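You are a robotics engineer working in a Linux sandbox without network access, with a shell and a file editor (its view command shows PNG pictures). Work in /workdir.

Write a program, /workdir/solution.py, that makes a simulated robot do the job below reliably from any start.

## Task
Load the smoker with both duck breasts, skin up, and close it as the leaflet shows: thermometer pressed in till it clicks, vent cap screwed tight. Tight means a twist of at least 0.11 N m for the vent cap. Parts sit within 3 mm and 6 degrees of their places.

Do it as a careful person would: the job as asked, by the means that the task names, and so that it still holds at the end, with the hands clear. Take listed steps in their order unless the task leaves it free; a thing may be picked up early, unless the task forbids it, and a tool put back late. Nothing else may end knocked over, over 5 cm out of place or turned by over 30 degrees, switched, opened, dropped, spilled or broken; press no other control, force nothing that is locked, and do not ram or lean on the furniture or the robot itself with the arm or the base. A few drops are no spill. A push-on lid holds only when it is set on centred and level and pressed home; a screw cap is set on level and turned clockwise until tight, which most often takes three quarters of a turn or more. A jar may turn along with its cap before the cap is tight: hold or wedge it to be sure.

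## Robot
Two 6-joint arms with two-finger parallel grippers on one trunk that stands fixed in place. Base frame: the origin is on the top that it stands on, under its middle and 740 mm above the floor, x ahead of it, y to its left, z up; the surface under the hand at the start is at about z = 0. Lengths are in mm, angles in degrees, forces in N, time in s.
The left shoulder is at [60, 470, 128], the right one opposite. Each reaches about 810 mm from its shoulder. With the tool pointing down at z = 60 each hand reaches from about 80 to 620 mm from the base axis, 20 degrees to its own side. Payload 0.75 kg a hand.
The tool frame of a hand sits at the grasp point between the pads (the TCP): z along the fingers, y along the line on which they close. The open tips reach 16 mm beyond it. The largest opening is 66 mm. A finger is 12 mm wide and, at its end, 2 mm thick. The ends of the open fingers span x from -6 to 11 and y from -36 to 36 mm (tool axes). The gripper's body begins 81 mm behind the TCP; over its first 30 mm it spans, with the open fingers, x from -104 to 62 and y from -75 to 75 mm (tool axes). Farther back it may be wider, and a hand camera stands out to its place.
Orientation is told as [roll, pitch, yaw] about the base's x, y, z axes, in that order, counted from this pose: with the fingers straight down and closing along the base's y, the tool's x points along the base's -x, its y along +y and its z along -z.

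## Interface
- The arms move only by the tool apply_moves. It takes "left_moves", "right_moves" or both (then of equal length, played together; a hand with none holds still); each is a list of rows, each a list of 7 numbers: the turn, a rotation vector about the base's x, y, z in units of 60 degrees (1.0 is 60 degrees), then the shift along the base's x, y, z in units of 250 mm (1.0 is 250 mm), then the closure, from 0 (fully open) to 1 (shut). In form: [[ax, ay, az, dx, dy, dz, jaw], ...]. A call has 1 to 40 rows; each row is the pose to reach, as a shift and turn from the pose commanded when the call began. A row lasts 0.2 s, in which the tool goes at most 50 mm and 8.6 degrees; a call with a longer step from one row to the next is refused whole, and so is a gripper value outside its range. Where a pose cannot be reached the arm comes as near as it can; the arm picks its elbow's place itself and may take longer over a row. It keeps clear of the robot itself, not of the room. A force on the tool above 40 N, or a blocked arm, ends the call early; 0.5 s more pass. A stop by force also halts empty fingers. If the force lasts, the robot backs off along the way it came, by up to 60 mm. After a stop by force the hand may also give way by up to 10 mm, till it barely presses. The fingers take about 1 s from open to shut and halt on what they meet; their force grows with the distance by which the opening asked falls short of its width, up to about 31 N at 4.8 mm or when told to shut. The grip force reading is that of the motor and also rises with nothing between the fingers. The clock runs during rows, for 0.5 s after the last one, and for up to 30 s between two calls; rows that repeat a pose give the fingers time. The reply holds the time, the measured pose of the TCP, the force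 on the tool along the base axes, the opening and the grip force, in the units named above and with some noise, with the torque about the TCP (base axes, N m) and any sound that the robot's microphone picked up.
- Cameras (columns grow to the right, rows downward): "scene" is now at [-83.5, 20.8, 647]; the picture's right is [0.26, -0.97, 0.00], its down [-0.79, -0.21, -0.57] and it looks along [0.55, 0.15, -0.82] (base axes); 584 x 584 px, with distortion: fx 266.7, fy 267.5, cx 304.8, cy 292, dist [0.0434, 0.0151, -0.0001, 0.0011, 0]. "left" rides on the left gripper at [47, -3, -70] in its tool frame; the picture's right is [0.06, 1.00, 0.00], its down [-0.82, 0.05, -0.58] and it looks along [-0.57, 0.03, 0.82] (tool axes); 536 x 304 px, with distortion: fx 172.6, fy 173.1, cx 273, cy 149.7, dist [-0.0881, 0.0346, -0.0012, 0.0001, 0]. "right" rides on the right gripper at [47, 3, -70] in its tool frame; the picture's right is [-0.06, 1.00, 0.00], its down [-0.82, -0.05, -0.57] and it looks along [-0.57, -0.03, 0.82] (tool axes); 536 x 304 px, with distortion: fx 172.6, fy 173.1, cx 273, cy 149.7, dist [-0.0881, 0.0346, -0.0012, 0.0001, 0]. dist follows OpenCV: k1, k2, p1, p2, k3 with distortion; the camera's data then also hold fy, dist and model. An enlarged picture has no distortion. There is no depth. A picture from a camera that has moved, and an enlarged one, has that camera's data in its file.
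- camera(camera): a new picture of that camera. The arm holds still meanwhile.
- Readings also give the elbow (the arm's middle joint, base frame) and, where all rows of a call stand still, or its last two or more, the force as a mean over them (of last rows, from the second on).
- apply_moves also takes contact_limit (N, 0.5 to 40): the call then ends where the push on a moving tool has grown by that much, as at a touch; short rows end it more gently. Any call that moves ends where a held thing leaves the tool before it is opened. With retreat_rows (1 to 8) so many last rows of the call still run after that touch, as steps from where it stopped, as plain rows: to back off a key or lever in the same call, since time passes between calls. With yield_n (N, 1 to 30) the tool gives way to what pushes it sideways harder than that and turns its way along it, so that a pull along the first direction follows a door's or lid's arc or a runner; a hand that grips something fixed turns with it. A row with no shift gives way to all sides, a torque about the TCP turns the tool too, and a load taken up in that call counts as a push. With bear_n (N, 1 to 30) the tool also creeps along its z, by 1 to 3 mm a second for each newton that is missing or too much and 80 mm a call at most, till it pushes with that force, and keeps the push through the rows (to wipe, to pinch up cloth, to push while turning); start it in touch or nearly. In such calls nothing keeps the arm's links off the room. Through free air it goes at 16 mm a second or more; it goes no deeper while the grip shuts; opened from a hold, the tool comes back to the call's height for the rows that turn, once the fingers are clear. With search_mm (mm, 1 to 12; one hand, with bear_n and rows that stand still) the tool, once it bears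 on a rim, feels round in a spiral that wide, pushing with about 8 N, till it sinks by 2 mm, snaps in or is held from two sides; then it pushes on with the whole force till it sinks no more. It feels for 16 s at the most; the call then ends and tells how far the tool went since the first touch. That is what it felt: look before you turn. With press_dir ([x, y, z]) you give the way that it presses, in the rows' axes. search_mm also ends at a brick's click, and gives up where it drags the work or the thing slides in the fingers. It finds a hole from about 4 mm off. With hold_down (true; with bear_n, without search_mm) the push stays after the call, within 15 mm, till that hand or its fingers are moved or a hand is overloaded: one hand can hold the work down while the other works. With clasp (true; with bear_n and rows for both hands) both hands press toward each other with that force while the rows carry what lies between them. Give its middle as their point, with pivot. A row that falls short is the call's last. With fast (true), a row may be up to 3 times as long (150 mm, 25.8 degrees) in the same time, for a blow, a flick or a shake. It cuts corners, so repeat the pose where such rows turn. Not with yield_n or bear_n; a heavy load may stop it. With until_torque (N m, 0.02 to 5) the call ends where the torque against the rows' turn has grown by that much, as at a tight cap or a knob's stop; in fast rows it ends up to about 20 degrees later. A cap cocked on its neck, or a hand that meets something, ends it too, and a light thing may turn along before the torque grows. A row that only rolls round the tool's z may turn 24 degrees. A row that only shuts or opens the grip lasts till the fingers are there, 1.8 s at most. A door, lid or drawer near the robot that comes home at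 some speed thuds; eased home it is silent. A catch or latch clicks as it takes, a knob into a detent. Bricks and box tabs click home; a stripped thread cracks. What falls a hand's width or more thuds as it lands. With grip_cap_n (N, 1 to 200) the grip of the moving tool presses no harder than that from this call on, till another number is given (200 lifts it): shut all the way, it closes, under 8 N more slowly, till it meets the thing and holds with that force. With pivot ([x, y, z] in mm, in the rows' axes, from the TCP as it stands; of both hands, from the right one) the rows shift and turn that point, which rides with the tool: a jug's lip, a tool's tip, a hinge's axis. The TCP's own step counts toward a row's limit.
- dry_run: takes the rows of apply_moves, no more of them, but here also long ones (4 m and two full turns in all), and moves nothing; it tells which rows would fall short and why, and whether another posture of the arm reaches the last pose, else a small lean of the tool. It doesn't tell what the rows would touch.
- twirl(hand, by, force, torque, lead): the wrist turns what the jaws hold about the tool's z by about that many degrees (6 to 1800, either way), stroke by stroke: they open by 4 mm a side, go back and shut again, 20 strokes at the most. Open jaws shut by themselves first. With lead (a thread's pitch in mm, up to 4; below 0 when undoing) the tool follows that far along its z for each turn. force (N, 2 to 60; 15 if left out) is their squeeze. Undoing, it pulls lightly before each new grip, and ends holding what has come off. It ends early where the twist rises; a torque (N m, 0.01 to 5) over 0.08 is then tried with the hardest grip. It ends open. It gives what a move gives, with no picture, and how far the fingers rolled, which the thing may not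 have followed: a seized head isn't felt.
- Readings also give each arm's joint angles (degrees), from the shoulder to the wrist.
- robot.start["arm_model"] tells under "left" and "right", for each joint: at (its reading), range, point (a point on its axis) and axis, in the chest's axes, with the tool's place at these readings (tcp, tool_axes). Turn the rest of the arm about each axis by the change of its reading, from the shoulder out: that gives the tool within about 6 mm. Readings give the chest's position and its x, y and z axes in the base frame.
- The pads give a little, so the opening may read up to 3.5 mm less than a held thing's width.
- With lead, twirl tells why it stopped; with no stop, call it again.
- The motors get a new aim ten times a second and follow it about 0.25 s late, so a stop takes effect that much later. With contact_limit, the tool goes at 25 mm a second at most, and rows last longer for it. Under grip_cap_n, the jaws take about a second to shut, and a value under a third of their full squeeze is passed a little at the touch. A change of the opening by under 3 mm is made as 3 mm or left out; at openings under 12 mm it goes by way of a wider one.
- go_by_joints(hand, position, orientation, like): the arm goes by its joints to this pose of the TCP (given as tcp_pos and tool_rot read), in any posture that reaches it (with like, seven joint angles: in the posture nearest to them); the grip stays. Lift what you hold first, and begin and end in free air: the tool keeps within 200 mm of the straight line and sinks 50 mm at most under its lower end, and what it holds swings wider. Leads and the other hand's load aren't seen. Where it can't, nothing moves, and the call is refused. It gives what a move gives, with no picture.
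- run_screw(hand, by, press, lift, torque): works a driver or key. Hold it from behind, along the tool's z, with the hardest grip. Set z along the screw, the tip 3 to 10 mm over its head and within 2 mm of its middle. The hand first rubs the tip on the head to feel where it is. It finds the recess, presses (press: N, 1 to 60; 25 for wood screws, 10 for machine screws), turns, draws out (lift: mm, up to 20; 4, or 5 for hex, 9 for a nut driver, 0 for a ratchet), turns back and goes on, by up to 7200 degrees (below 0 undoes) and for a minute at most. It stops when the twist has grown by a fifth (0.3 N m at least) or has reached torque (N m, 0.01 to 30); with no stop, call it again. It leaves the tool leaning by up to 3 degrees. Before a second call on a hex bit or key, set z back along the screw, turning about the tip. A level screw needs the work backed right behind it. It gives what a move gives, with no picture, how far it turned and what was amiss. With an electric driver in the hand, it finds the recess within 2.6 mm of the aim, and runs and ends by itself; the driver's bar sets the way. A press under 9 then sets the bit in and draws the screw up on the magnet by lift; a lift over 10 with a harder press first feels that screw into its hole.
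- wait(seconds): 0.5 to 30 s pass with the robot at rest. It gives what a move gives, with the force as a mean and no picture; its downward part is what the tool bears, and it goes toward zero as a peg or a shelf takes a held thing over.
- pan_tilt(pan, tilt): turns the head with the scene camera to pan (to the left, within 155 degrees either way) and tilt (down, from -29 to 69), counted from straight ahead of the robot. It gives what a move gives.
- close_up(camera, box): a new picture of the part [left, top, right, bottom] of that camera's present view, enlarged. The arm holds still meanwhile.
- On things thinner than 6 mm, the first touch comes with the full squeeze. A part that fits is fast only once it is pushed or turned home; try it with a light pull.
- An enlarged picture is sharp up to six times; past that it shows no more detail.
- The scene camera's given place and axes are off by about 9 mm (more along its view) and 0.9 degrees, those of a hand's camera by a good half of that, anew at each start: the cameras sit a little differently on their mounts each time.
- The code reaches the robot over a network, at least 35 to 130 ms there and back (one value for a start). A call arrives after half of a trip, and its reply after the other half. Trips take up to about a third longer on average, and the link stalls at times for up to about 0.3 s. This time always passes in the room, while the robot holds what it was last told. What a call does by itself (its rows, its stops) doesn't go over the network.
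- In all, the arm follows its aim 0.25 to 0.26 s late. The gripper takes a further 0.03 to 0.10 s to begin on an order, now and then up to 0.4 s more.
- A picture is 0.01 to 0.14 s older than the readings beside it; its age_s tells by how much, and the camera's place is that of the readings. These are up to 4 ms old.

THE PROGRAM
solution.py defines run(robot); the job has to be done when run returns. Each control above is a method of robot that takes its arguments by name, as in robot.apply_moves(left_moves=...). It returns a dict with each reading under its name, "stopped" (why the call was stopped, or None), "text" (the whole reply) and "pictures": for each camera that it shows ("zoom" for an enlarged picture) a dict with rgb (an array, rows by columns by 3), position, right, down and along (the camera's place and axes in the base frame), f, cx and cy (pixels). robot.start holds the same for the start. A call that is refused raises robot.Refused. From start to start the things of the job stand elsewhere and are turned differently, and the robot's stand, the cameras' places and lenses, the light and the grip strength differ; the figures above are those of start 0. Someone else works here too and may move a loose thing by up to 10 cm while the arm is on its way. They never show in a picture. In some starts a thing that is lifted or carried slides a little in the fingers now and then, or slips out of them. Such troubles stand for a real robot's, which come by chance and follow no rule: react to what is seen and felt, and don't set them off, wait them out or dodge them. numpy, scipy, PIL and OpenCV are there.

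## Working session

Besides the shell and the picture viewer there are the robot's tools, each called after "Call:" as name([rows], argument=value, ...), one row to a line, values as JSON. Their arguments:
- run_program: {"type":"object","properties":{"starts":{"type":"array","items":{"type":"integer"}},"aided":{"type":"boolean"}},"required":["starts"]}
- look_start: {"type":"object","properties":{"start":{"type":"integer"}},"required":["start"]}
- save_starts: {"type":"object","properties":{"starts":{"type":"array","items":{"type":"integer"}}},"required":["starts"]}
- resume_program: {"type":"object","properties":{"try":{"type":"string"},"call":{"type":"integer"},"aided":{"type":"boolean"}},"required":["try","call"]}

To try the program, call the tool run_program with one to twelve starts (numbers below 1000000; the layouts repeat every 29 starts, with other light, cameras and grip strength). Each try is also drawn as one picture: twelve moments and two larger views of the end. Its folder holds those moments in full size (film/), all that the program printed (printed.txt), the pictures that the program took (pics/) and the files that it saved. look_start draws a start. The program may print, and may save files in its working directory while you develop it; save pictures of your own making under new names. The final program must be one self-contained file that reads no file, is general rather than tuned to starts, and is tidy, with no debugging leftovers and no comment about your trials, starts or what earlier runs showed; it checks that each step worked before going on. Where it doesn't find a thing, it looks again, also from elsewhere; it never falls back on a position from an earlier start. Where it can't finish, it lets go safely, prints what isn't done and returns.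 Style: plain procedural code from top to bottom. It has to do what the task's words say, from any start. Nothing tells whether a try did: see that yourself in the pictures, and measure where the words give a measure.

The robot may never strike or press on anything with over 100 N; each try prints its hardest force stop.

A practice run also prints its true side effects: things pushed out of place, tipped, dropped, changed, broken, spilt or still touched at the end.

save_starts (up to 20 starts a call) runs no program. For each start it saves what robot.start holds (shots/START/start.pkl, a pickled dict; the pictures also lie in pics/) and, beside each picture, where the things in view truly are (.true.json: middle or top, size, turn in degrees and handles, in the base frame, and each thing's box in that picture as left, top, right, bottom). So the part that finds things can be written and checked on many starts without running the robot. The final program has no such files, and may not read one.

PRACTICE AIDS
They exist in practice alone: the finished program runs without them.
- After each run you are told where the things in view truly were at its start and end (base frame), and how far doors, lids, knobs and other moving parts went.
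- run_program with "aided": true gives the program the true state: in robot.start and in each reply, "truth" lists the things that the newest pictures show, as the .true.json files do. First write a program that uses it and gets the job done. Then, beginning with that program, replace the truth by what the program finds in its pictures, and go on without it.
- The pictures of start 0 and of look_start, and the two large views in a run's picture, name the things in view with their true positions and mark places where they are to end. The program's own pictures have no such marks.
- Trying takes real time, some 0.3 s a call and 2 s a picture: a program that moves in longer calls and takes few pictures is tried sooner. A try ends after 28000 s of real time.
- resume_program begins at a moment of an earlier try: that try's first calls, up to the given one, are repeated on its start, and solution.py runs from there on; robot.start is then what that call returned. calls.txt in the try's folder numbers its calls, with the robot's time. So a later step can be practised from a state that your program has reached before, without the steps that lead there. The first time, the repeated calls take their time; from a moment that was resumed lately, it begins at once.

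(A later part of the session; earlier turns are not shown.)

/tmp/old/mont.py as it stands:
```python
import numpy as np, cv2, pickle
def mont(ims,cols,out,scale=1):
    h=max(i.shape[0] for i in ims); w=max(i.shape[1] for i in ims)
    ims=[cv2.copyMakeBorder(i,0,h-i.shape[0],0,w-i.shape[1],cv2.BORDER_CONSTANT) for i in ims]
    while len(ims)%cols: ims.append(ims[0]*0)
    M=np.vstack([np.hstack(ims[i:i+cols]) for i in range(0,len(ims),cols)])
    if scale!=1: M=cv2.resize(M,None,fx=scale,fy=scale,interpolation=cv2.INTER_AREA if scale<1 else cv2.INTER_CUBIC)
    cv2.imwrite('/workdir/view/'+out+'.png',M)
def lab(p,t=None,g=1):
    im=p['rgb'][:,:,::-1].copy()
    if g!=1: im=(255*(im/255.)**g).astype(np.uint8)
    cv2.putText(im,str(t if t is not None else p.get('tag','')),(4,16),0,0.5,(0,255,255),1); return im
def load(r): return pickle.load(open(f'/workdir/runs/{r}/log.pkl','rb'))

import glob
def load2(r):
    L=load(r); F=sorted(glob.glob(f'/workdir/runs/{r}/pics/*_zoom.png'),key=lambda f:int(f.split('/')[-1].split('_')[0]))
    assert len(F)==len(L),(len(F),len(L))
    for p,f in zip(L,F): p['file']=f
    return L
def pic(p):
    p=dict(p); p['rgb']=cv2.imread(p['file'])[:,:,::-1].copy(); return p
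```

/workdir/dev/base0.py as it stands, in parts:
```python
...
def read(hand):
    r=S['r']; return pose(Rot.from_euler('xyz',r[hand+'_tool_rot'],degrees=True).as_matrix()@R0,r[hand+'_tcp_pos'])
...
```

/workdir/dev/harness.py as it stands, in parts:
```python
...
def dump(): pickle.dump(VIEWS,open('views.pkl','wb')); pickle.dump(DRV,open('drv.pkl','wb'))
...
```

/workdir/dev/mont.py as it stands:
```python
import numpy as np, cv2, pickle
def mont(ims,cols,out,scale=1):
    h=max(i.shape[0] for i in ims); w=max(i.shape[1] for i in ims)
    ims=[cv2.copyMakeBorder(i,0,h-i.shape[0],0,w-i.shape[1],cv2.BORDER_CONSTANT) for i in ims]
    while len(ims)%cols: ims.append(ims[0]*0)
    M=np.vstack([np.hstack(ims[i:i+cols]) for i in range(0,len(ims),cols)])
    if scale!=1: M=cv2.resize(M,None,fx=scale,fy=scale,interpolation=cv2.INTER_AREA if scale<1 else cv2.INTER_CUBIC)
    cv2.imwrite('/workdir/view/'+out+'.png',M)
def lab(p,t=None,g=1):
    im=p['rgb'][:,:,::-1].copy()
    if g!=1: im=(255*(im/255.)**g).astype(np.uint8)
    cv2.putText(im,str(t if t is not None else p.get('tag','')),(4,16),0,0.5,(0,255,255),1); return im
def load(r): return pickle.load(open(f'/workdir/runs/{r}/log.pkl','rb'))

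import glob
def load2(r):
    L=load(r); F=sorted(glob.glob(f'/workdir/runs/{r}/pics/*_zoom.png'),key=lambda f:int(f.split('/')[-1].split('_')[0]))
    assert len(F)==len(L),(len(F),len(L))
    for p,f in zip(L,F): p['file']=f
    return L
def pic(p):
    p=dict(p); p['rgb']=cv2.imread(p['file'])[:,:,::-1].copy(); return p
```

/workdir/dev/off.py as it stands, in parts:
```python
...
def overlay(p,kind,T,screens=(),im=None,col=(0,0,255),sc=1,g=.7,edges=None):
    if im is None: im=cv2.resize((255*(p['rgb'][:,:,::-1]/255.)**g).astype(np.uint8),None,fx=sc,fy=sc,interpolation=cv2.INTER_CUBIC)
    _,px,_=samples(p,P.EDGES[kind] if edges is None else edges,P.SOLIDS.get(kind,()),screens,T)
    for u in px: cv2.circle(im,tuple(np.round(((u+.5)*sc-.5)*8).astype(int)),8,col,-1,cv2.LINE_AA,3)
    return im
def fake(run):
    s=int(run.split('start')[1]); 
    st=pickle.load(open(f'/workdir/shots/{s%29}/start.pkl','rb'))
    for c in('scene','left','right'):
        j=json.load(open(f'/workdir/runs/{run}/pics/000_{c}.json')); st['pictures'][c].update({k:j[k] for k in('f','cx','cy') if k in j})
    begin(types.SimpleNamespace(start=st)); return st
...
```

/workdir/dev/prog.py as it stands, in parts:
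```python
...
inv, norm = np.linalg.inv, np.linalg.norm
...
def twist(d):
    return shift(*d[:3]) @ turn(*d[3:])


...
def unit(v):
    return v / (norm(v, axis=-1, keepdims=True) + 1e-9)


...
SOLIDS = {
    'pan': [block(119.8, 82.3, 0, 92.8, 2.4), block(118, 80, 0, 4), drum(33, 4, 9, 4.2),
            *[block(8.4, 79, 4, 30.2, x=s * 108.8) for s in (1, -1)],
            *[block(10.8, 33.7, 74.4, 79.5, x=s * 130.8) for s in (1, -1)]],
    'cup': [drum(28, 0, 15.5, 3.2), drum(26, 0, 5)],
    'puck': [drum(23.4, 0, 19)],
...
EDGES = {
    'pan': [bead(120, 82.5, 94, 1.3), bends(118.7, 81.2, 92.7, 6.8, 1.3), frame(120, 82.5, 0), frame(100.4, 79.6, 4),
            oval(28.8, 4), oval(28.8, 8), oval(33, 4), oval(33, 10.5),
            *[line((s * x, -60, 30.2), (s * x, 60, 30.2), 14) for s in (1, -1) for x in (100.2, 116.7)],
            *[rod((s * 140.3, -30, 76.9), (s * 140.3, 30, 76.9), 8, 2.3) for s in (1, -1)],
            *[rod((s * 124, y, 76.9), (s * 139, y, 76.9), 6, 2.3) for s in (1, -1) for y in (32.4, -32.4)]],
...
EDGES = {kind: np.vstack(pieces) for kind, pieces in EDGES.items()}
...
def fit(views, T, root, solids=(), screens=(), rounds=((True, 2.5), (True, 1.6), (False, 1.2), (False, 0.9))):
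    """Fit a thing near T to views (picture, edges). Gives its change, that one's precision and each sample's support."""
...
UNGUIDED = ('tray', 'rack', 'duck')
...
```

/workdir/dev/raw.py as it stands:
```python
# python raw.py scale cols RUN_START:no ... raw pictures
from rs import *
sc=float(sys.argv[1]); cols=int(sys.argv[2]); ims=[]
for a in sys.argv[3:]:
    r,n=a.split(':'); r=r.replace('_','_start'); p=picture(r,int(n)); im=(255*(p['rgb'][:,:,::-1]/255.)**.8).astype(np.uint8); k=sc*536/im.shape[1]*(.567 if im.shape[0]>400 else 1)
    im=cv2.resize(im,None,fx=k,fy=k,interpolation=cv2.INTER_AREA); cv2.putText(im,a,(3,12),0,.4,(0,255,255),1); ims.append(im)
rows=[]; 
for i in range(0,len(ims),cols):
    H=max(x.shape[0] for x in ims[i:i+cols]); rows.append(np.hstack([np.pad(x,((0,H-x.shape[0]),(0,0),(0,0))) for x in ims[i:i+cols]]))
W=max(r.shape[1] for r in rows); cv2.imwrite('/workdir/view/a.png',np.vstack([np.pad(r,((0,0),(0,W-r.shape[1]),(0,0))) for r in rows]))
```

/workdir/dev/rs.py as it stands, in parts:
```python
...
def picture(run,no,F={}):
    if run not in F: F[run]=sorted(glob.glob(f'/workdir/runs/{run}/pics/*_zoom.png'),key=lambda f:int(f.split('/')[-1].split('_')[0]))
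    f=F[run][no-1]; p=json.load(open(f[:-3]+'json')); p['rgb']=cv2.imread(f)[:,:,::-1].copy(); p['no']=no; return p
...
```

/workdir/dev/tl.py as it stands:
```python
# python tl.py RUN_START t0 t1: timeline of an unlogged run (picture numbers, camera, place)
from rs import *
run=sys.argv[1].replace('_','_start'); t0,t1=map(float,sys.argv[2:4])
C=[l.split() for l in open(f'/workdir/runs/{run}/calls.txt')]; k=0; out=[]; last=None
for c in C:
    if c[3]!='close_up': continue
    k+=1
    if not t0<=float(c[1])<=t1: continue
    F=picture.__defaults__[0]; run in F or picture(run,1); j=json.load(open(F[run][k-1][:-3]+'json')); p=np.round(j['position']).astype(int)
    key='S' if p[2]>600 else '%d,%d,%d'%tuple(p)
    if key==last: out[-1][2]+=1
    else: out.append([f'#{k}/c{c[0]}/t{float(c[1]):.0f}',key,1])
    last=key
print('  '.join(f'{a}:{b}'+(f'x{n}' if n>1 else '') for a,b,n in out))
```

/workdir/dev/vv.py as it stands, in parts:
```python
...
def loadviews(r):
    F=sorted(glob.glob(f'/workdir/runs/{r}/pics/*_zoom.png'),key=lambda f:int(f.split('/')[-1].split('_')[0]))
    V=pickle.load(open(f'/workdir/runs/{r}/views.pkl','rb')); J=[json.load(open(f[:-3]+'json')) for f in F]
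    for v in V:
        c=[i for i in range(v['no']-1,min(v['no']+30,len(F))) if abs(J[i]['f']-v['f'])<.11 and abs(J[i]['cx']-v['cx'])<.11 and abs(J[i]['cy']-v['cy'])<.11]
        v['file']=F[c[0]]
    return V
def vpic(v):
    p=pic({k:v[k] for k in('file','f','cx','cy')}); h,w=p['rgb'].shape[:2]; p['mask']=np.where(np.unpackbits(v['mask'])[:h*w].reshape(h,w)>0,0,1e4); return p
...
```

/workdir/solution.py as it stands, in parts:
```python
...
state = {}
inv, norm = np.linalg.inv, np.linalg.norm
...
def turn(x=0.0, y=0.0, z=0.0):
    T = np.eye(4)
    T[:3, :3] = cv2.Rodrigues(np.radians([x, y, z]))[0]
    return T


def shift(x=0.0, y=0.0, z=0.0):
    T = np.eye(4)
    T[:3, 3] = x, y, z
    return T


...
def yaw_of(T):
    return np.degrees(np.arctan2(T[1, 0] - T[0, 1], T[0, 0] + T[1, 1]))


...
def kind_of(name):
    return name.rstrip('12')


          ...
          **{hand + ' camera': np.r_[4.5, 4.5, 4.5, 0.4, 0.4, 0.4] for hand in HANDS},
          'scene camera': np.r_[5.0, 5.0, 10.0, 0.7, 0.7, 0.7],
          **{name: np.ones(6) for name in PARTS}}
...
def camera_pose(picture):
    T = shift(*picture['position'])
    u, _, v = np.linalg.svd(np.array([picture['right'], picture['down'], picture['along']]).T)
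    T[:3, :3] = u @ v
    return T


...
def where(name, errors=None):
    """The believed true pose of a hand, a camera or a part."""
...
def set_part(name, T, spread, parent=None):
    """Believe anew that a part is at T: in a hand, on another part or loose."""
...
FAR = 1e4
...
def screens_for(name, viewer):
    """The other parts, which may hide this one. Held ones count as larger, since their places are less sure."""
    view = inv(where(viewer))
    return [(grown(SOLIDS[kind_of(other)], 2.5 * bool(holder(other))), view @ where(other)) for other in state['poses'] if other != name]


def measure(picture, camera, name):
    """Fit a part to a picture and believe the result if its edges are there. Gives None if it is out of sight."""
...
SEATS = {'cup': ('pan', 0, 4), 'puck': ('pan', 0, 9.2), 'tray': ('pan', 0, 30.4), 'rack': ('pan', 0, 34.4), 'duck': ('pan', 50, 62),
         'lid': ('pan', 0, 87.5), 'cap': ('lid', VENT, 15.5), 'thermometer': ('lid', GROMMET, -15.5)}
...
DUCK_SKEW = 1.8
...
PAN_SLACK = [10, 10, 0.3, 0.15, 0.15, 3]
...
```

Call:
resume_program(try="034_start439", call=1136, aided=true)

```text
start 439: the program crashed; ended at 1013 s after 2 calls; force stops 0; side effects: sm dial is still touched; picture: runs/035_start439/film.png
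truly, at the start (base frame, mm): smoker pan middle [333.0, 65.0, 47.0], turned -155.0 degrees; steel cup middle [294.0, 300.0, 17.0], turned -89.0 degrees; oak chip puck middle [431.0, 294.0, 19.0], turned -98.0 degrees; drip tray middle [296.0, 476.0, 20.0], turned -93.0 degrees; wire rack middle [460.0, 460.0, 37.0], turned -90.0 degrees; duck breast middle [199.0, -296.0, 19.0], turned -73.0 degrees; duck breast middle [315.0, -337.0, 22.0], turned 6.0 degrees; smoker lid middle [443.0, -249.0, 29.0], turned -89.0 degrees; dial thermometer middle [233.0, -377.0, 22.0], turned -16.0 degrees; vent cap middle [260.0, -122.0, 18.0], turned -74.0 degrees; duck board middle [374.0, -270.0, 22.0], turned -89.0 degrees; smoker leaflet middle [646.0, 106.0, 133.0], turned -90.0 degrees; rack board middle [373.0, 415.0, 5.0], turned -90.0 degrees
truly, at the end (base frame, mm): smoker pan middle [333.0, 66.0, 47.0], turned -155.0 degrees; steel cup middle [334.0, 65.0, 12.0], turned -80.0 degrees; drip tray middle [333.0, 67.0, 41.0], turned -155.0 degrees; wire rack middle [334.0, 66.0, 62.0], turned -155.0 degrees; duck breast middle [289.0, 45.0, 75.0], turned -154.0 degrees; duck breast middle [379.0, 87.0, 75.0], turned 25.0 degrees; smoker lid middle [334.0, 67.0, 107.0], turned 25.0 degrees; dial thermometer middle [76.0, -87.0, 23.0], turned 104.0 degrees; vent cap middle [260.0, -123.0, 18.0], turned -74.0 degrees; duck board middle [374.0, -270.0, 22.0], turned -89.0 degrees; blue tea towel middle [324.0, -539.0, 27.0], its own corners [[218.0, -469.0, 1.0], [353.0, -543.0, 1.0], [464.0, -525.0, 4.0], [230.0, -510.0, 38.0]], 15% lying open; rack board middle [373.0, 415.0, 5.0], turned -90.0 degrees
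t: 1013.1
left_tcp_pos: [260.3, 470.1, 287.9]
left_tool_rot: [0.1, 0.6, 0.2]
left_wrist_force: [-0.9, 0.0, -0.6]
left_moment: [0.02, -0.04, 0.02]
left_width: 66.0
left_gripper_force: 0.0
left_joint angles: [0.1, -28.3, 0.0, 105.4, -0.1, 103.5, 0.2]
left_elbow: [-30.2, 470.0, 420.2]
right_tcp_pos: [235.6, -347.4, 85.8]
right_tool_rot: [19.7, 16.8, 92.4]
right_wrist_force: [0.0, 0.5, 0.0]
right_moment: [-0.05, -0.07, 0.05]
right_width: 0.0
right_gripper_force: 24.3
right_joint angles: [36.7, -2.0, 0.0, 125.1, -2.0, 82.5, -52.0]
right_elbow: [99.1, -440.9, 430.1]
right joints allow a turn about the tool's z of: [220.0, -120.0]
chest position: [0.0, 0.0, 128.0]
chest axes: [[1.0, 0.0, 0.0], [0.0, 1.0, 0.0], [0.0, 0.0, 1.0]]
head pan, tilt: [8.4, 63.2]
stopped in row 6 (right hand): the held thing left the tool; the commanded pose is now the measured one
[('dial thermometer', [93.0, -132.0, 23.0], 92)]
Traceback (most recent call last):
  File "/workdir/dev/exp16.py", line 6, in run
    r=robot.camera(camera='right'); r=robot.camera(camera='scene'); print(r['t'],r['right_width'],[ (t['centre'],t['tilt']) for t in r.get('truth',[]) if 'therm' in t['name']]); robot.wait(seconds=1)
                                                                          ~^^^^^
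KeyError: 't'
```

```bash
cd /workdir; cp dev/sol_034.py solution.py; ls runs | tail -2
```

```text
034_start458
035_start439
```

```bash
cd /workdir; cmp solution.py dev/sol_034.py && echo "solution ok"; cd dev; cat > t29.py <<'E'
# python t29.py RUN_START panx pany yaw  no:names ... : offsets of the contents in head pictures of an unlogged run
from rs import *
run=sys.argv[1].replace('_','_start'); x,y,yaw=map(float,sys.argv[2:5]); ims=[]
for a in sys.argv[5:]:
    no,names=a.split(':'); fake(run); p=picture(run,int(no)); state['head']=camera_pose(p); p['mask']=np.full(p['rgb'].shape[:2],FAR,np.float32)
    set_part('pan',shift(x,y)@turn(z=yaw),PAN_SLACK); L=[]
    for n in names.split(','):
        side=-50 if n=='duck1' else 50 if n=='duck2' else 0
        set_part(n,where('pan')@shift(side,0,SEATS[kind_of(n)][2])@turn(z=DUCK_SKEW*(side!=0)),[2.5,2.5,.4,.25,.25,2],'pan'); L.append(n)
    ok=[measure(p,'scene','pan') for _ in range(2)]; out=f'#{no} {ok[-1]}'; im=overlay(p,'pan',inv(where('scene camera'))@where('pan'),screens_for('pan','scene camera'),col=(255,0,0))
    for n in L:
        ok=[measure(p,'scene',n) for _ in range(2)]; T=inv(where('pan'))@where(n); out+=f'  {n} {ok[-1]} {T[:3,3]} y{yaw_of(T):.1f}'
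        im=overlay(p,kind_of(n),inv(where('scene camera'))@where(n),screens_for(n,'scene camera'),im=im,col=(0,0,255) if n=='rack' else (0,255,0))
    print(out); cv2.putText(im,a,(4,16),0,.5,(0,255,255),1); ims.append(im)
mont(ims[-6:],3,'a')
E
python - <<'E'
from rs import *
for k in list(range(168,172))+list(range(196,201))+list(range(239,246)): p=picture('034_start449',k); print(k,round(p['f']),end='; ')
E
echo; python t29.py 034_449 353 0 25 140:tray 168:tray,rack 169:tray,rack 170:tray,rack 196:tray,rack,duck1 198:tray,rack,duck1 239:tray,rack,duck1,duck2 241:tray,rack,duck1,duck2
```

```text
solution ok
168 1389; 169 1389; 170 1389; 171 1389; 196 1389; 197 1389; 198 1389; 199 1389; 200 791; 239 1389; 240 1389; 241 1389; 242 1389; 243 1389; 244 1389; 245 791; 
#140 True  tray True [-0.7 -1.  30.5] y-0.2
#168 True  tray True [-1.1 -0.5 30.4] y0.2  rack True [-2.8 -1.1 34.3] y-0.1
#169 True  tray True [-1.1 -0.5 30.4] y0.2  rack True [-3.  -1.1 34.3] y-0.1
#170 True  tray True [-1.1 -0.5 30.4] y0.2  rack True [-2.8 -1.1 34.3] y-0.1
#196 True  tray True [-1.4 -0.7 30.5] y0.3  rack True [-3.2 -1.2 34.4] y-0.1  duck1 True [-50.4  -0.7  62. ] y1.6
#198 True  tray True [-1.2 -0.5 30.5] y0.3  rack True [-3.  -1.1 34.4] y-0.1  duck1 True [-50.3  -0.6  62. ] y1.5
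#239 True  tray True [-0.9 -1.3 30.5] y-0.0  rack True [-0.4 -1.2 34.4] y-0.2  duck1 True [-50.4  -0.6  62. ] y1.5  duck2 True [48.1 -0.2 62. ] y1.8
#241 True  tray True [-0.9 -1.3 30.5] y-0.0  rack True [-0.4 -1.2 34.4] y-0.2  duck1 True [-50.4  -0.6  62. ] y1.4  duck2 True [48.1 -0.2 62. ] y1.7
```

View /workdir/view/a.png

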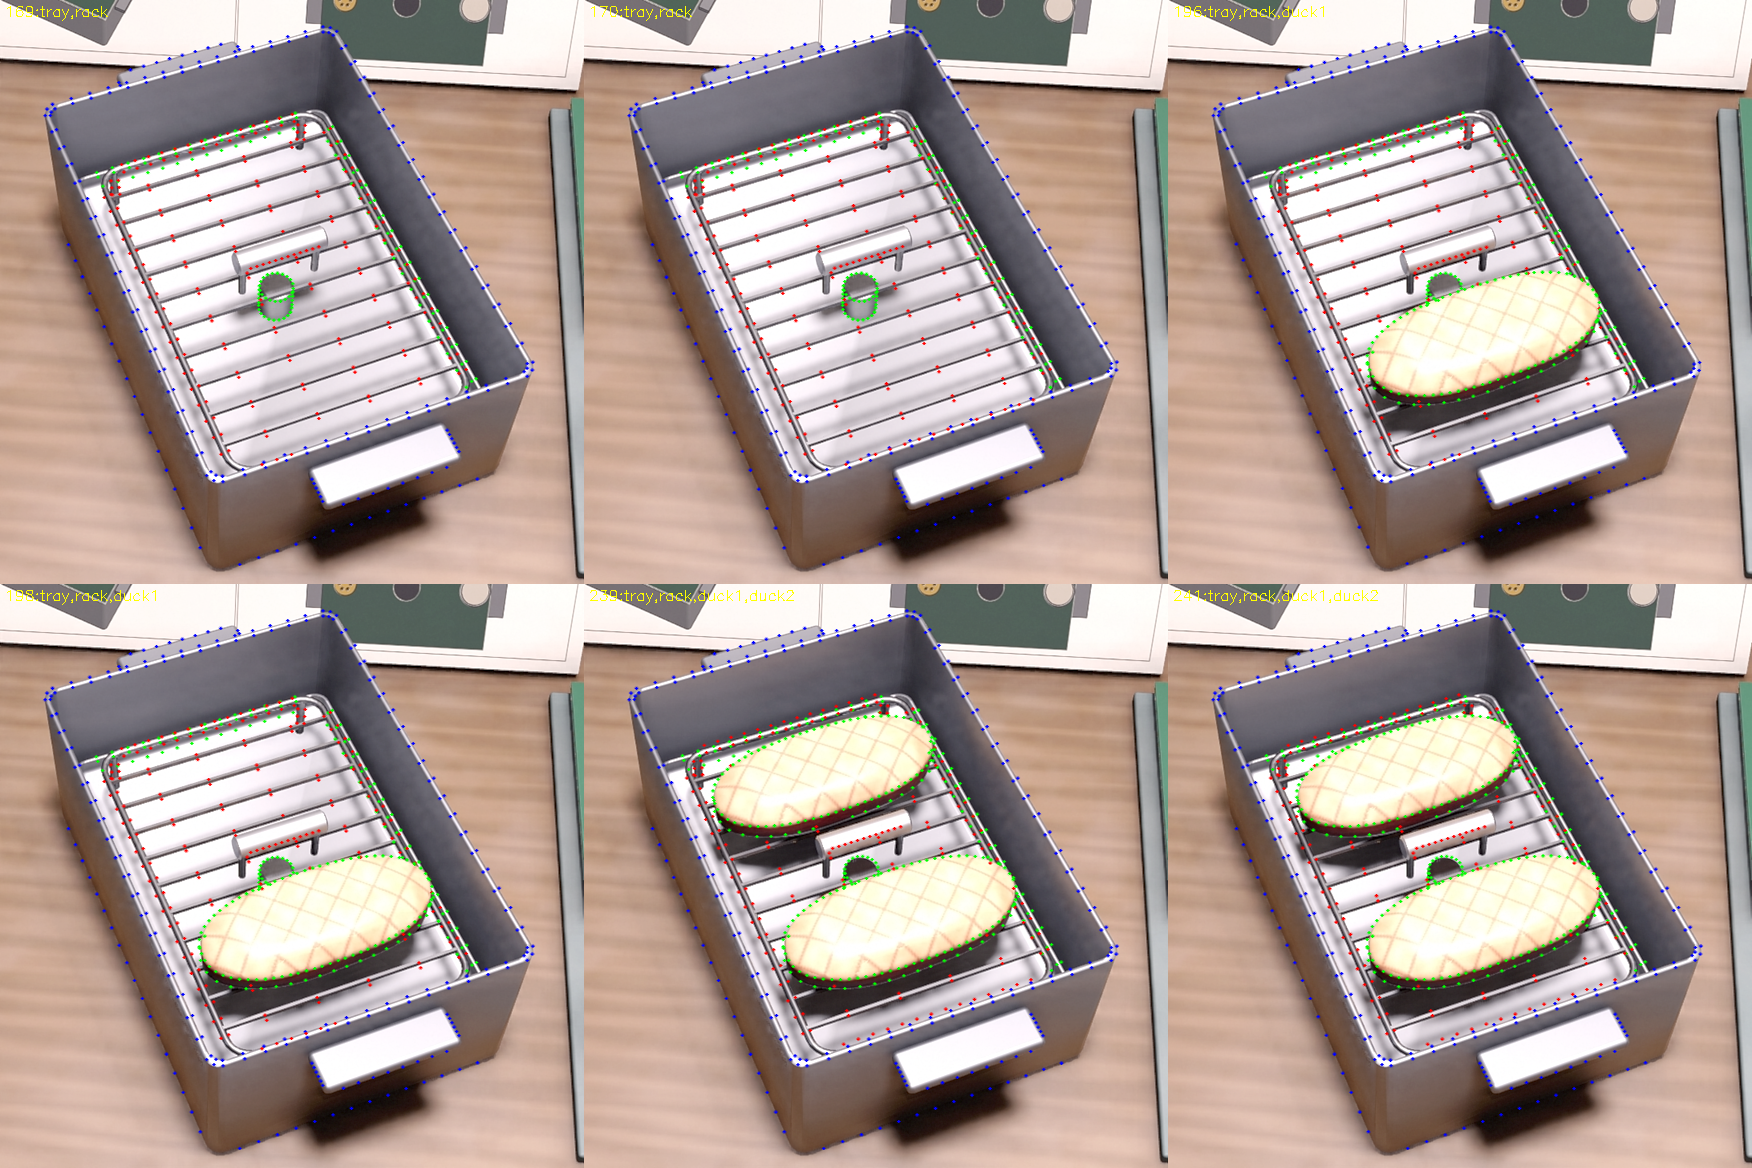

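```bash
cd /workdir/dev; cat t19.py; cat vv.py; for r in 028 029 030; do python t19.py $r 2>&1 | tail -22 | cut -c1-220; done
```

```text
# final true offsets, against the pan and against the part beneath
from off import *
import re
rows=[]
for d in sorted(sum((glob.glob(f'/workdir/runs/{p}_start*') for p in sys.argv[1:]),[])):
    TR={}
    if not os.path.exists(d+'/log.txt'): continue
    for l in open(d+'/log.txt'):
        w=l.split()
        if len(w)>8 and w[1]=='TRUE' and 'centre' not in w:
            n=w[2]; x,y,z=map(float,w[3:6]); n=n if 'duck' not in n else 'duck+' if x>0 else 'duck-'
            TR[n]=(x,y,z,(float(w[7])+90)%180-90)
    if not {'tray','rack','duck+','duck-'}<=TR.keys(): continue
    T={n:shift(*v[:3])@turn(z=v[3]) for n,v in TR.items()}
    def o(a,b,x=0): return norm((inv(T[b] if b else np.eye(4))@T[a])[:2,3]-[x,0])
    r=[o('tray',None),o('rack',None),o('rack','tray'),o('duck+',None,50),o('duck-',None,-50),o('duck+','rack',50),o('duck-','rack',-50)]; rows.append(r); print(d[-12:],np.array(r),np.array([TR[n][3] for n in('tray','rack','duck+','duck-')]))
print('tray/pan rack/pan rack/tray duck/pan x2 duck/rack x2: rms',np.sqrt((np.array(rows)**2).mean(0)),'max',np.max(rows,0))
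from off import *
def loadviews(r):
    F=sorted(glob.glob(f'/workdir/runs/{r}/pics/*_zoom.png'),key=lambda f:int(f.split('/')[-1].split('_')[0]))
    V=pickle.load(open(f'/workdir/runs/{r}/views.pkl','rb')); J=[json.load(open(f[:-3]+'json')) for f in F]
    for v in V:
        c=[i for i in range(v['no']-1,min(v['no']+30,len(F))) if abs(J[i]['f']-v['f'])<.11 and abs(J[i]['cx']-v['cx'])<.11 and abs(J[i]['cy']-v['cy'])<.11]
        v['file']=F[c[0]]
    return V
def vpic(v):
    p=pic({k:v[k] for k in('file','f','cx','cy')}); h,w=p['rgb'].shape[:2]; p['mask']=np.where(np.unpackbits(v['mask'])[:h*w].reshape(h,w)>0,0,1e4); return p
if __name__=='__main__':
    V=loadviews(sys.argv[1]); ims=[]
    for a in sys.argv[2].split(','):
        vs=[v for v in V if v['no']==int(a)]; p=vpic(vs[0]); im=None
        for v,c in zip(vs,[(0,0,255),(0,255,0)]): im=overlay(p,kind_of(v['name']),v['T'],v['sc'],im=im,col=c,sc=float(sys.argv[3]))
        ims.append(im[int(len(im)*.15):int(len(im)*.85)] if vs[0]['cam']=='scene' else im)
    mont(ims,1,'a')
028_start319 [1.  2.2 1.4 1.  1.3 1.3 1. ] [-1.  0.  0.  0.]
028_start321 [0.  0.  0.  0.  1.4 0.9 1. ] [1. 1. 1. 1.]
028_start322 [0.  0.9 0.9 0.9 1.5 2.6 1.8] [ 0. -1.  0. -1.]
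028_start324 [2.2 1.  3.2 1.  1.  0.1 2. ] [0. 0. 0. 0.]
028_start325 [2.  2.2 0.9 1.7 1.5 0.6 1. ] [0. 0. 0. 0.]
028_start328 [1.4 1.  1.  0.9 1.5 1.  2. ] [ 0. -1.  0. -1.]
028_start329 [2.2 1.  1.4 1.9 1.9 1.1 2. ] [0. 0. 0. 1.]
028_start334 [2.  2.2 1.  1.4 2.  1.  1. ] [0. 0. 1. 0.]
028_start336 [2.  1.  0.9 0.8 0.8 1.4 1.2] [0. 0. 0. 0.]
028_start339 [2.  1.  1.  0.9 2.9 0.1 3. ] [0. 0. 0. 0.]
028_start344 [1.4 1.  2.2 0.6 0.9 1.3 1.8] [0. 0. 1. 0.]
028_start347 [1.  1.4 0.9 1.4 1.6 1.3 1.1] [0. 0. 1. 0.]
tray/pan rack/pan rack/tray duck/pan x2 duck/rack x2: rms [1.6 1.4 1.5 1.2 1.6 1.2 1.7] max [2.2 2.2 3.2 1.9 2.9 2.6 3. ]
/workdir/dev/t19.py:17: RuntimeWarning: Mean of empty slice.
  print('tray/pan rack/pan rack/tray duck/pan x2 duck/rack x2: rms',np.sqrt((np.array(rows)**2).mean(0)),'max',np.max(rows,0))
numpy/_core/_methods.py:144: RuntimeWarning: invalid value encountered in scalar divide
  ret = ret.dtype.type(ret / rcount)
Traceback (most recent call last):
  File "/workdir/dev/t19.py", line 17, in <module>
    print('tray/pan rack/pan rack/tray duck/pan x2 duck/rack x2: rms',np.sqrt((np.array(rows)**2).mean(0)),'max',np.max(rows,0))
                                                                                                                 ~~~~~~^^^^^^^^
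ValueError: zero-size array to reduction operation maximum which has no identity
030_start378 [0.9 1.4 1.  1.7 1.4 1.5 1.8] [0. 0. 0. 0.]
030_start380 [2.  0.  2.  1.5 0.8 1.5 0.8] [1. 0. 1. 0.]
030_start381 [1.4 1.  2.2 0.9 0.3 1.7 1.7] [ 0. -1.  0.  0.]
030_start384 [0.  1.  1.  0.4 0.4 0.7 1.4] [0. 0. 1. 0.]
030_start385 [1.4 0.  1.4 1.1 1.1 1.1 1.1] [0. 0. 1. 1.]
030_start389 [0.9 0.9 1.3 1.3 1.7 0.4 0.8] [0. 0. 1. 1.]
030_start391 [1.4 1.  1.  0.3 1.3 1.3 0.3] [0. 0. 0. 1.]
030_start395 [1.  0.  1.  1.3 1.3 2.  0.4] [ 0. -1.  1.  0.]
030_start397 [0.  0.  0.  0.7 1.3 0.7 1.3] [ 0.  0. -1.  1.]
030_start398 [2.2 1.  2.  1.  0.  1.4 1. ] [0. 0. 0. 0.]
030_start400 [1.4 1.4 0.  1.9 0.6 1.  1. ] [1. 0. 1. 1.]
030_start403 [1.4 1.4 0.  0.6 1.1 1.9 1.3] [0. 0. 0. 0.]
tray/pan rack/pan rack/tray duck/pan x2 duck/rack x2: rms [1.3 1.  1.3 1.2 1.1 1.4 1.2] max [2.2 1.4 2.2 1.9 1.7 2.  1.8]
```

```bash
cd /workdir/dev; cat > t30.py <<'E'
# believed against true at each SEATED of tray, rack, ducks
from off import *
import re
E={}
for d in sorted(sum((glob.glob(f'/workdir/runs/{p}_start*') for p in sys.argv[1:]),[])):
    if not os.path.exists(d+'/log.txt'): continue
    L=open(d+'/log.txt').read().split('\n')
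    for i,l in enumerate(L):
        w=l.split()
        if len(w)>3 and w[1]=='SEATED' and kind_of(w[2]) in UNGUIDED:
            c=[(np.array(m.split()[3:5],float),np.array(m.split('believed')[1].split()[:2],float)) for m in L[i+1:i+3] if ' TRUE '+w[2][:4] in m]
            if not c: continue
            t,b=min(c,key=lambda x:norm(x[0]-x[1])); s=np.array([50*np.sign(t[0])*('duck' in w[2]),0]); E.setdefault(kind_of(w[2]),[]).append((d[-12:],t-s,b-s,w[4]))
for k,R in E.items():
    t=np.array([r[1] for r in R]); b=np.array([r[2] for r in R]); ok=norm(t,axis=1)<6; np.set_printoptions(precision=2)
    print(k,len(R),'true rms',np.sqrt((t[ok]**2).mean(0)),'err rms',np.sqrt(((b-t)[ok]**2).mean(0)),'accepted',np.mean([r[3]=='True' for r in R]))
    np.set_printoptions(precision=1)
    for r in R:
        if norm(r[1]-r[2])>1.5 or norm(r[1])>2.5: print('   ',*r)
E
python t30.py 026 027 028 030
```

```text
tray 54 true rms [1.28 1.18] err rms [0.7  0.66] accepted 0.7407407407407407
    026_start227 [ 2.4 -1.5] [ 2.8 -0.7] False
    027_start291 [ 1.6 -1.6] [ 2.9 -0.2] False
    027_start291 [-0.3 -2.2] [ 0.6 -0.6] True
    027_start298 [1.3 0.5] [ 0.4 -0.8] True
    027_start301 [1.4 2.9] [1.4 3.1] False
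    028_start321 [ 2. -2.] [ 2.2 -2.8] False
    028_start336 [ 3.2 -0.1] [ 3.3 -0.2] False
    030_start378 [ 1.3 -0.6] [ 2.8 -0. ] False
    030_start378 [ 0.3 -0.9] [2.5 0.4] False
rack 47 true rms [0.97 0.72] err rms [0.91 0.68] accepted 0.9361702127659575
    026_start223 [0. 0.] [ 1.4 -0.6] True
    026_start227 [ 0.2 -1. ] [1.4 0.4] True
    026_start231 [ 1.2 -0.7] [1.9 0.7] True
    027_start301 [-0. -0.] [ 0.1 -1.5] True
    028_start322 [-1.3 -0.6] [ 1.2 -0.2] True
    028_start324 [-1. -0.] [ 0.7 -0.7] True
    028_start329 [ 0.2 -1. ] [ 1.8 -0.7] True
    030_start400 [1.2 1.9] [1.  0.2] True
duck 95 true rms [1.19 1.29] err rms [0.68 0.81] accepted 0.8631578947368421
    026_start222 [ 0. -3.] [-0.3 -2. ] True
    026_start223 [ 4.4 -0. ] [3.8 0.1] False
    026_start223 [ 2.8 -1.3] [ 2.4 -0.4] True
    026_start227 [-1.3 -2.1] [ 0.2 -1. ] True
    026_start232 [0.1 2.6] [-0.3  1.4] True
    027_start298 [1.5 1. ] [ 4.6 -0.6] False
    027_start298 [1.5 1. ] [3.7 0.1] False
    027_start298 [1.5 1. ] [ 4.  -0.2] False
    027_start301 [-4.  -2.7] [-2.9 -0.5] False
    028_start321 [2. 2.] [2.  1.7] False
    028_start329 [ 1.4 -2.2] [ 1.8 -2.7] False
    028_start336 [ 0.6 -1.7] [ 0.6 -0. ] True
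    028_start339 [1.2 2.6] [0.6 1.4] True
    028_start347 [ 0.6 -1.3] [ 1.7 -0.2] True
    030_start395 [-1.1  3.2] [-1.3  1.9] False
    030_start400 [2.6 1.6] [ 2.3 -0.6] False
    030_start400 [0.7 2.8] [0.8 1. ] True
    030_start403 [ 1.8 -3.7] [ 2.2 -2.6] False
```

```bash
cd /workdir/dev; grep -B16 -A1 "SEATED rack" ../runs/028_start322/log.txt | cut -c1-130; cat > t31.py <<'E'
# data set: the last head picture (and hand picture) of each seating, with the truth
from vv import *
D=[]
for d in sorted(sum((glob.glob(f'/workdir/runs/{p}_start*') for p in ('026','027','028','030')),[])):
    if not os.path.exists(d+'/views.pkl') or not os.path.exists(d+'/pics'): continue
    r=d.split('/')[-1]; L=open(d+'/log.txt').read().split('\n')
    try: V=loadviews(r)
    except Exception as e: print(r,'skip',e); continue
    for i,l in enumerate(L):
        w=l.split()
        if len(w)>3 and w[1]=='SEATED' and kind_of(w[2]) in UNGUIDED:
            n=w[2]; c=[(np.array(m.split()[3:5],float),np.array(m.split('believed')[1].split()[:2],float)) for m in L[i+1:i+3] if ' TRUE '+n[:4] in m]
            if not c: continue
            t,b=min(c,key=lambda x:norm(x[0]-x[1])); s=np.array([50*np.sign(t[0])*('duck' in n),0])
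            if norm(t-s)>6: continue
            nos={cam:[int(m.split('see#')[1].split()[0]) for m in L[max(i-22,0):i] if 'see#' in m and m.split()[3]==n and (m.split()[2]=='s')==(cam=='scene')] for cam in('scene','hand')}
            e=dict(run=r,name=n,true=t,bel=b,seat=s)
            for cam in nos:
                vs={v['name']:v for v in V if nos[cam] and v['no']==nos[cam][-1]}
                if n in vs and 'pan' in vs: e[cam]=vs['pan'],vs[n]
            if 'scene' in e and 'hand' in e: D.append(e)
pickle.dump(D,open('seatings.pkl','wb')); print(len(D),{k:sum(kind_of(e['name'])==k for e in D) for k in UNGUIDED})
E
python t31.py
```

```text
[219] PUT rack True cpu 41
[221]   jaw l 21 -> 21.8 F0.0 moved 0.4 1.2 -1.2
[224]   jaw l 66 -> 65.9 F0.0 moved -0.1 -0.2 1.9
[224]   see#156 l pan ok q0.69 n73 m1.2 d 1.1 1.1 0.6 0.1 -0.1 0.1
[224]   see#156 l rack ok q0.69 n189 m1.5 d -0.9 -0.4 0.5 -0.5 2.7 -0.1
[229]   see#157 s pan ok q0.75 n173 m0.6 d 0.0 -0.1 0.1 -0.1 0.0 -0.0
[229]   see#157 s rack ok q0.63 n202 m2.5 d 0.5 0.1 0.8 -0.2 -0.7 -0.0
[229]   off rack 0.4 1.1 2.3 xy -0.0 -0.4 F 
[229]   off rack 0.7 1.1 2.3 xy -0.0 -0.4 F 
[229]   see#158 s pan ok q0.74 n173 m0.6 d 0.0 -0.1 0.1 -0.1 0.0 -0.0
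[229]   see#158 s rack ok q0.65 n202 m0.6 d 0.8 0.1 -0.1 -0.0 0.0 -0.1
[229]   off rack 1.2 0.3 1.5 xy 1.2 -0.2 F 
[229]   off rack 1.5 0.3 1.5 xy 1.2 -0.2 F 
[229]   off rack 1.2 0.3 1.5 xy 1.2 -0.2 F 
[229]   off rack 1.5 0.3 1.5 xy 1.2 -0.2 F 
[229] IN_PLACE rack True cpu 41
[229] SEATED rack left True cpu 41
[229] TRUE rack -1.3 -0.6 34.0 yaw 179 tilt 0 | believed 1.2 -0.2 34.1 tilt 2
196 {'tray': 54, 'rack': 47, 'duck': 95}
```

```bash
cd /workdir/dev; cat > t32.py <<'E'
from vv import *
D=pickle.load(open('seatings.pkl','rb')); np.set_printoptions(precision=2)
def fresh(e,cam,pan_slack,slack,edges=None):
    vp,vn=e[cam]; p=vpic(vp); k=kind_of(e['name']); state['random']=np.random.default_rng(0); Tp=vp['T']
    if pan_slack is not None:
        root=np.diag(pan_slack); c,_,s=fit([(p,P.EDGES['pan'])],Tp,root,SOLIDS['pan'],vp['sc']); Tp=Tp@twist(root@c)
    rel=inv(vp['T'])@vn['T']; T=Tp@shift(*rel[:2,3],SEATS[k][2])@turn(z=yaw_of(rel)); root=np.diag(slack)
    c,_,s=fit([(p,P.EDGES[k] if edges is None else edges)],T,root,SOLIDS[k],vn['sc']); return (inv(Tp)@T@twist(root@c))[:2,3]
def score(tag,k,f):
    E=np.array([f(e)-e['true'] for e in D if kind_of(e['name'])==k]); n=np.sort(norm(E,axis=1))
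    print(f'{k:5s}{tag:28s} rms',np.sqrt((E**2).mean(0)),'worst',n[-4:],flush=True); return E
if __name__=='__main__':
  for k in sys.argv[1:]:
    score('online',k,lambda e:e['bel'])
    S=[2,2,.3,.2,.2,1.5]
    a=score('head',k,lambda e:fresh(e,'scene',None,S))
    b=score('head+pan',k,lambda e:fresh(e,'scene',[1.5,1.5,.3,.1,.1,.5],S))
    score('head+pan free',k,lambda e:fresh(e,'scene',[2,2,2,.5,.5,.5],S))
    c=score('hand',k,lambda e:fresh(e,'hand',None,S))
    d=score('hand+pan',k,lambda e:fresh(e,'hand',[1.5,1.5,1,.3,.3,.5],S))
    for t,E in (('head&hand',(a+c)/2),('both+pan',(b+d)/2)): print(f'{k:5s}{t:28s} rms',np.sqrt((E**2).mean(0)),'worst',np.sort(norm(E,axis=1))[-4:])
E
python t32.py rack tray > /tmp/a.txt 2>&1 & python t32.py duck; wait; cat /tmp/a.txt
```

```text
duck online                       rms [0.68 0.81] worst [2.38 2.46 2.77 3.49]
duck head                         rms [0.74 0.81] worst [2.5  2.65 3.24 4.66]
duck head+pan                     rms [0.75 0.82] worst [2.6  2.7  3.29 4.72]
duck head+pan free                rms [0.78 0.8 ] worst [2.61 2.97 3.44 4.96]
duck hand                         rms [0.84 0.98] worst [2.86 2.98 3.47 4.09]
duck hand+pan                     rms [0.74 0.91] worst [2.29 2.42 3.07 3.94]
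duck head&hand                    rms [0.58 0.81] worst [2.08 2.19 2.29 3.26]
duck both+pan                     rms [0.53 0.78] worst [1.93 2.2  2.21 3.13]
rack online                       rms [0.91 0.68] worst [1.71 1.84 1.84 2.53]
rack head                         rms [0.7  0.68] worst [1.7  1.94 1.95 2.2 ]
rack head+pan                     rms [0.61 0.68] worst [1.66 1.68 1.83 2.19]
rack head+pan free                rms [0.51 0.73] worst [1.39 1.66 1.72 3.1 ]
rack hand                         rms [0.64 0.78] worst [1.76 1.87 2.54 2.66]
rack hand+pan                     rms [0.67 0.81] worst [1.8  2.17 2.66 2.79]
rack head&hand                    rms [0.52 0.57] worst [1.28 1.31 1.44 1.59]
rack both+pan                     rms [0.51 0.58] worst [1.35 1.42 1.56 1.57]
tray online                       rms [0.7  0.66] worst [1.62 1.84 1.91 2.56]
tray head                         rms [0.74 0.7 ] worst [1.92 1.93 2.08 2.43]
tray head+pan                     rms [0.7  0.71] worst [1.66 1.77 2.16 2.21]
tray head+pan free                rms [0.66 0.71] worst [1.57 1.61 1.62 1.64]
tray hand                         rms [1.02 1.02] worst [2.15 2.71 3.19 3.23]
tray hand+pan                     rms [0.99 1.09] worst [3.   3.07 3.3  3.64]
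tray head&hand                    rms [0.7  0.75] worst [1.55 1.74 1.88 2.1 ]
tray both+pan                     rms [0.7  0.74] worst [1.62 1.94 1.97 2.25]
```

```bash
cd /workdir/dev; cat > t33.py <<'E'
from t32 import *
for k in sys.argv[1:]:
    R=[e for e in D if kind_of(e['name'])==k]
    for cam,ps in (('scene',[2,2,2,.5,.5,.5]),('scene',[1.5,1.5,.3,.1,.1,.5]),('hand',[1.5,1.5,1,.3,.3,.5])):
        E=[];A=[];F=[]
        for e in R:
            d=fresh(e,cam,ps,[2,2,.3,.2,.2,1.5])-e['true']; eye=inv(e[cam][0]['T'])[:3,3]-np.r_[e['true'],SEATS[k][2]+10]; u=unit(eye[:2])
            E.append([d@u,u[0]*d[1]-u[1]*d[0]]); A.append(norm(eye[:2])/eye[2])
            y=yaw_of(inv(e[cam][0]['T'])@e[cam][1]['T']); F.append(turn(z=-y)[:2,:2]@d)
        E=np.array(E); print(k,cam,'toward camera / across: mean',E.mean(0),'sd',E.std(0),'tan',np.mean(A).round(2),'| own frame mean',np.mean(F,0),'sd',np.std(F,0),flush=True)
E
python t33.py rack tray > /tmp/a.txt 2>&1 & python t33.py duck; wait; cat /tmp/a.txt
```

```text
duck scene toward camera / across: mean [-0.33  0.07] sd [0.83 0.67] tan 0.76 | own frame mean [ 0.  -0.2] sd [0.77 0.78]
duck scene toward camera / across: mean [-0.35  0.07] sd [0.8  0.69] tan 0.76 | own frame mean [-0.02 -0.23] sd [0.75 0.79]
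duck hand toward camera / across: mean [-0.15  0.08] sd [0.9  0.73] tan 0.36 | own frame mean [-0.11 -0.19] sd [0.73 0.89]
rack scene toward camera / across: mean [-0.2   0.09] sd [0.63 0.6 ] tan 0.73 | own frame mean [0.14 0.04] sd [0.49 0.73]
rack scene toward camera / across: mean [-0.35  0.03] sd [0.61 0.57] tan 0.73 | own frame mean [0.26 0.05] sd [0.55 0.68]
rack hand toward camera / across: mean [-0.15 -0.02] sd [0.82 0.65] tan 0.26 | own frame mean [-0.07 -0.19] sd [0.67 0.79]
tray scene toward camera / across: mean [0.1  0.04] sd [0.7  0.67] tan 0.72 | own frame mean [-0.21 -0.12] sd [0.63 0.7 ]
tray scene toward camera / across: mean [-0.08  0.03] sd [0.76 0.64] tan 0.72 | own frame mean [-0.11 -0.1 ] sd [0.69 0.71]
tray hand toward camera / across: mean [-0.41  0.44] sd [0.99 0.91] tan 0.3 | own frame mean [-0.42 -0.39] sd [0.9  1.02]
```

```bash
cd /workdir/dev; cat > tl2.py <<'E'
# python tl2.py RUN_START: contact sheet of the first head picture after each park (unlogged runs)
from rs import *
run=sys.argv[1].replace('_','_start'); t0,t1=(map(float,sys.argv[2:4]) if len(sys.argv)>2 else (0,1e9)); picture(run,1); F=picture.__defaults__[0][run]
C=[l.split() for l in open(f'/workdir/runs/{run}/calls.txt')]; T=[(int(c[0]),float(c[1])) for c in C if c[3]=='close_up']; J=[json.load(open(f[:-3]+'json')) for f in F]; S=[j['position'][2]>600 for j in J]; ims=[]
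for k in range(1,len(F)-9):
    if all(S[k:k+8]) and not S[k-1] and t0<T[k][1]<t1:
        m=k
        while m<len(S) and S[m]: m+=1
        c=[i for i in range(k,m) if J[i]['f']>1000 and abs(J[i]['f']-J[next(i for i in range(len(F)) if S[i] and J[i]['f']>1000)]['f'])<60] or [k]
        im=cv2.resize(cv2.imread(F[c[0]]),(220,220),interpolation=cv2.INTER_AREA); cv2.putText(im,f'#{c[0]+1} c{T[k][0]} t{T[k][1]:.0f} x{m-k}',(3,12),0,.42,(0,0,255),1); ims.append(im)
mont(ims,8,'a'); print(len(ims))
E
python tl2.py 034_438
```

```text
20
```

View /workdir/view/a.png

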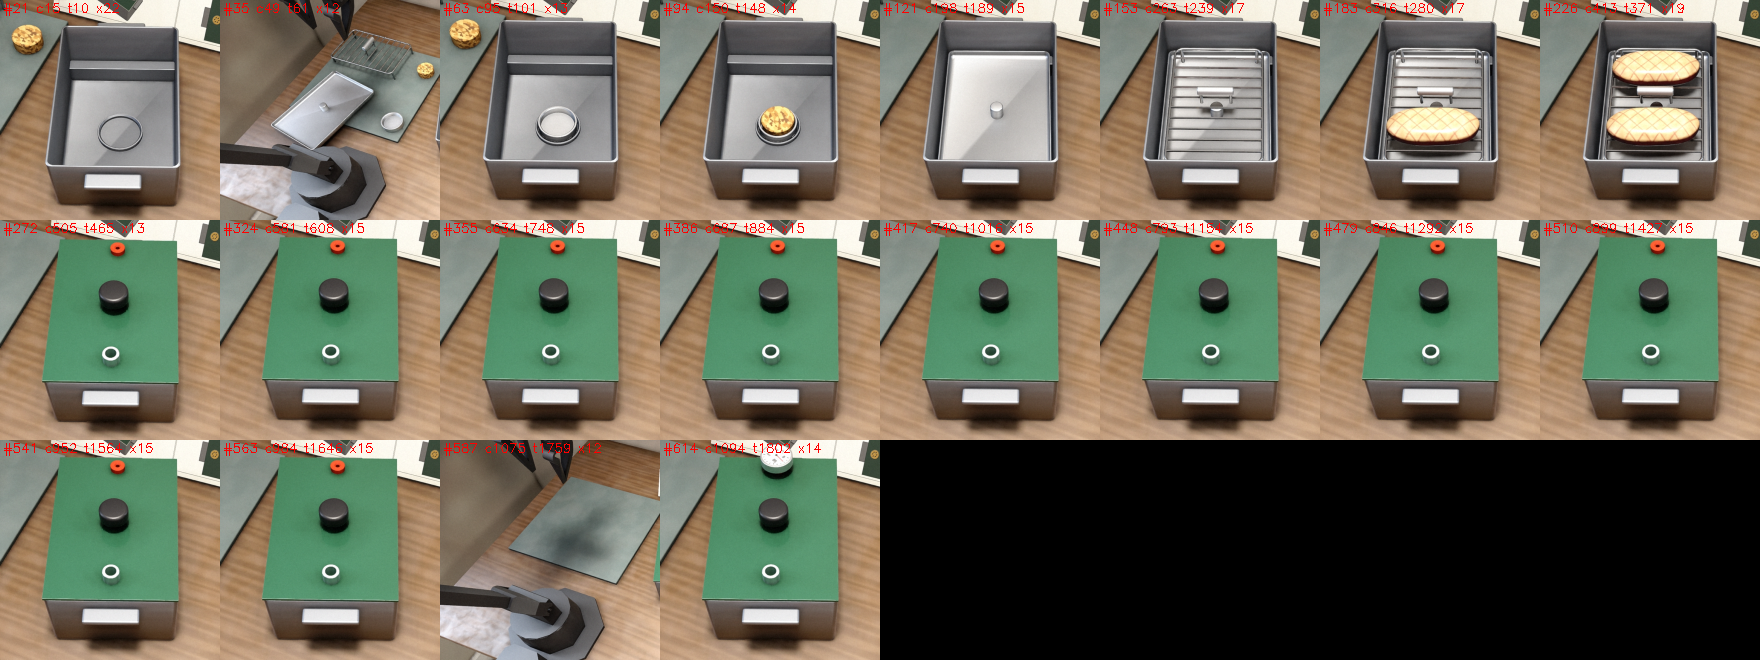

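```bash
cd /workdir/dev; python tl.py 034_438 465 890; python tl.py 034_438 1560 1720; python raw.py 0.6 5 034_438:{285,287,288,290,291,293,294,296,297,299,338,339,340,341,556,557,558,559,560,561}
```

```text
#272/c505/t465:Sx13  #285/c520/t472:208,-322,190x2  #287/c522/t474:208,-322,189  #288/c525/t482:248,-249,209  #289/c527/t484:245,-255,170  #290/c529/t485:243,-259,140  #291/c532/t490:241,-260,188  #292/c534/t500:191,-14,70  #293/c535/t500:S  #294/c537/t503:189,-15,42  #295/c538/t503:S  #296/c547/t522:67,177,141  #297/c548/t526:68,176,141  #298/c551/t532:294,421,256  #299/c552/t536:294,421,257  #300/c555/t544:326,141,258x2  #302/c559/t553:144,302,300  #303/c560/t557:143,302,300  #304/c563/t568:271,572,252x2  #306/c567/t578:163,190,255  #307/c568/t580:163,189,255  #308/c571/t588:236,552,255x2  #310/c577/t599:225,-282,258  #311/c578/t603:226,-281,258  #312/c581/t608:Sx15  #327/c599/t653:-34,243,180  #328/c600/t656:-33,243,179  #329/c604/t671:292,420,254  #330/c605/t675:292,421,253  #331/c608/t683:327,144,259  #332/c609/t687:327,144,258  #333/c612/t694:143,300,300  #334/c613/t698:142,300,300  #335/c616/t709:271,571,253x2  #337/c620/t720:164,189,256  #338/c621/t721:164,188,256  #339/c624/t729:234,553,258x2  #341/c630/t739:225,-282,256  #342/c631/t743:226,-281,257  #343/c634/t748:Sx15  #358/c652/t793:-31,241,178x2  #360/c657/t810:293,420,256  #361/c658/t814:292,420,255  #362/c661/t821:325,142,258x2  #364/c665/t830:144,302,300x2  #366/c669/t845:270,572,251x2  #368/c673/t856:163,187,257x2  #370/c677/t865:237,552,257x2  #372/c683/t875:224,-281,257  #373/c684/t879:224,-280,258  #374/c687/t884:Sx14
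#529/c952/t1564:Sx15  #544/c970/t1609:-34,244,178  #545/c971/t1612:-33,245,178  #546/c975/t1627:292,420,256  #547/c976/t1629:292,420,255x2  #549/c980/t1636:407,435,183  #550/c981/t1640:408,436,183  #551/c984/t1646:Sx15  #566/c1001/t1670:66,177,144  #567/c1002/t1675:66,176,144x2  #569/c1006/t1688:208,24,158  #570/c1009/t1690:181,34,132  #571/c1011/t1692:157,41,113  #572/c1016/t1698:157,43,164  #573/c1018/t1703:376,298,235  #574/c1019/t1703:S  #575/c1022/t1705:375,297,234  #576/c1023/t1706:S  #577/c1028/t1710:377,298,223  #578/c1029/t1710:S  #579/c1032/t1712:377,298,223  #580/c1033/t1712:S  #581/c1035/t1714:378,298,207  #582/c1036/t1715:S  #583/c1040/t1719:377,296,246
```

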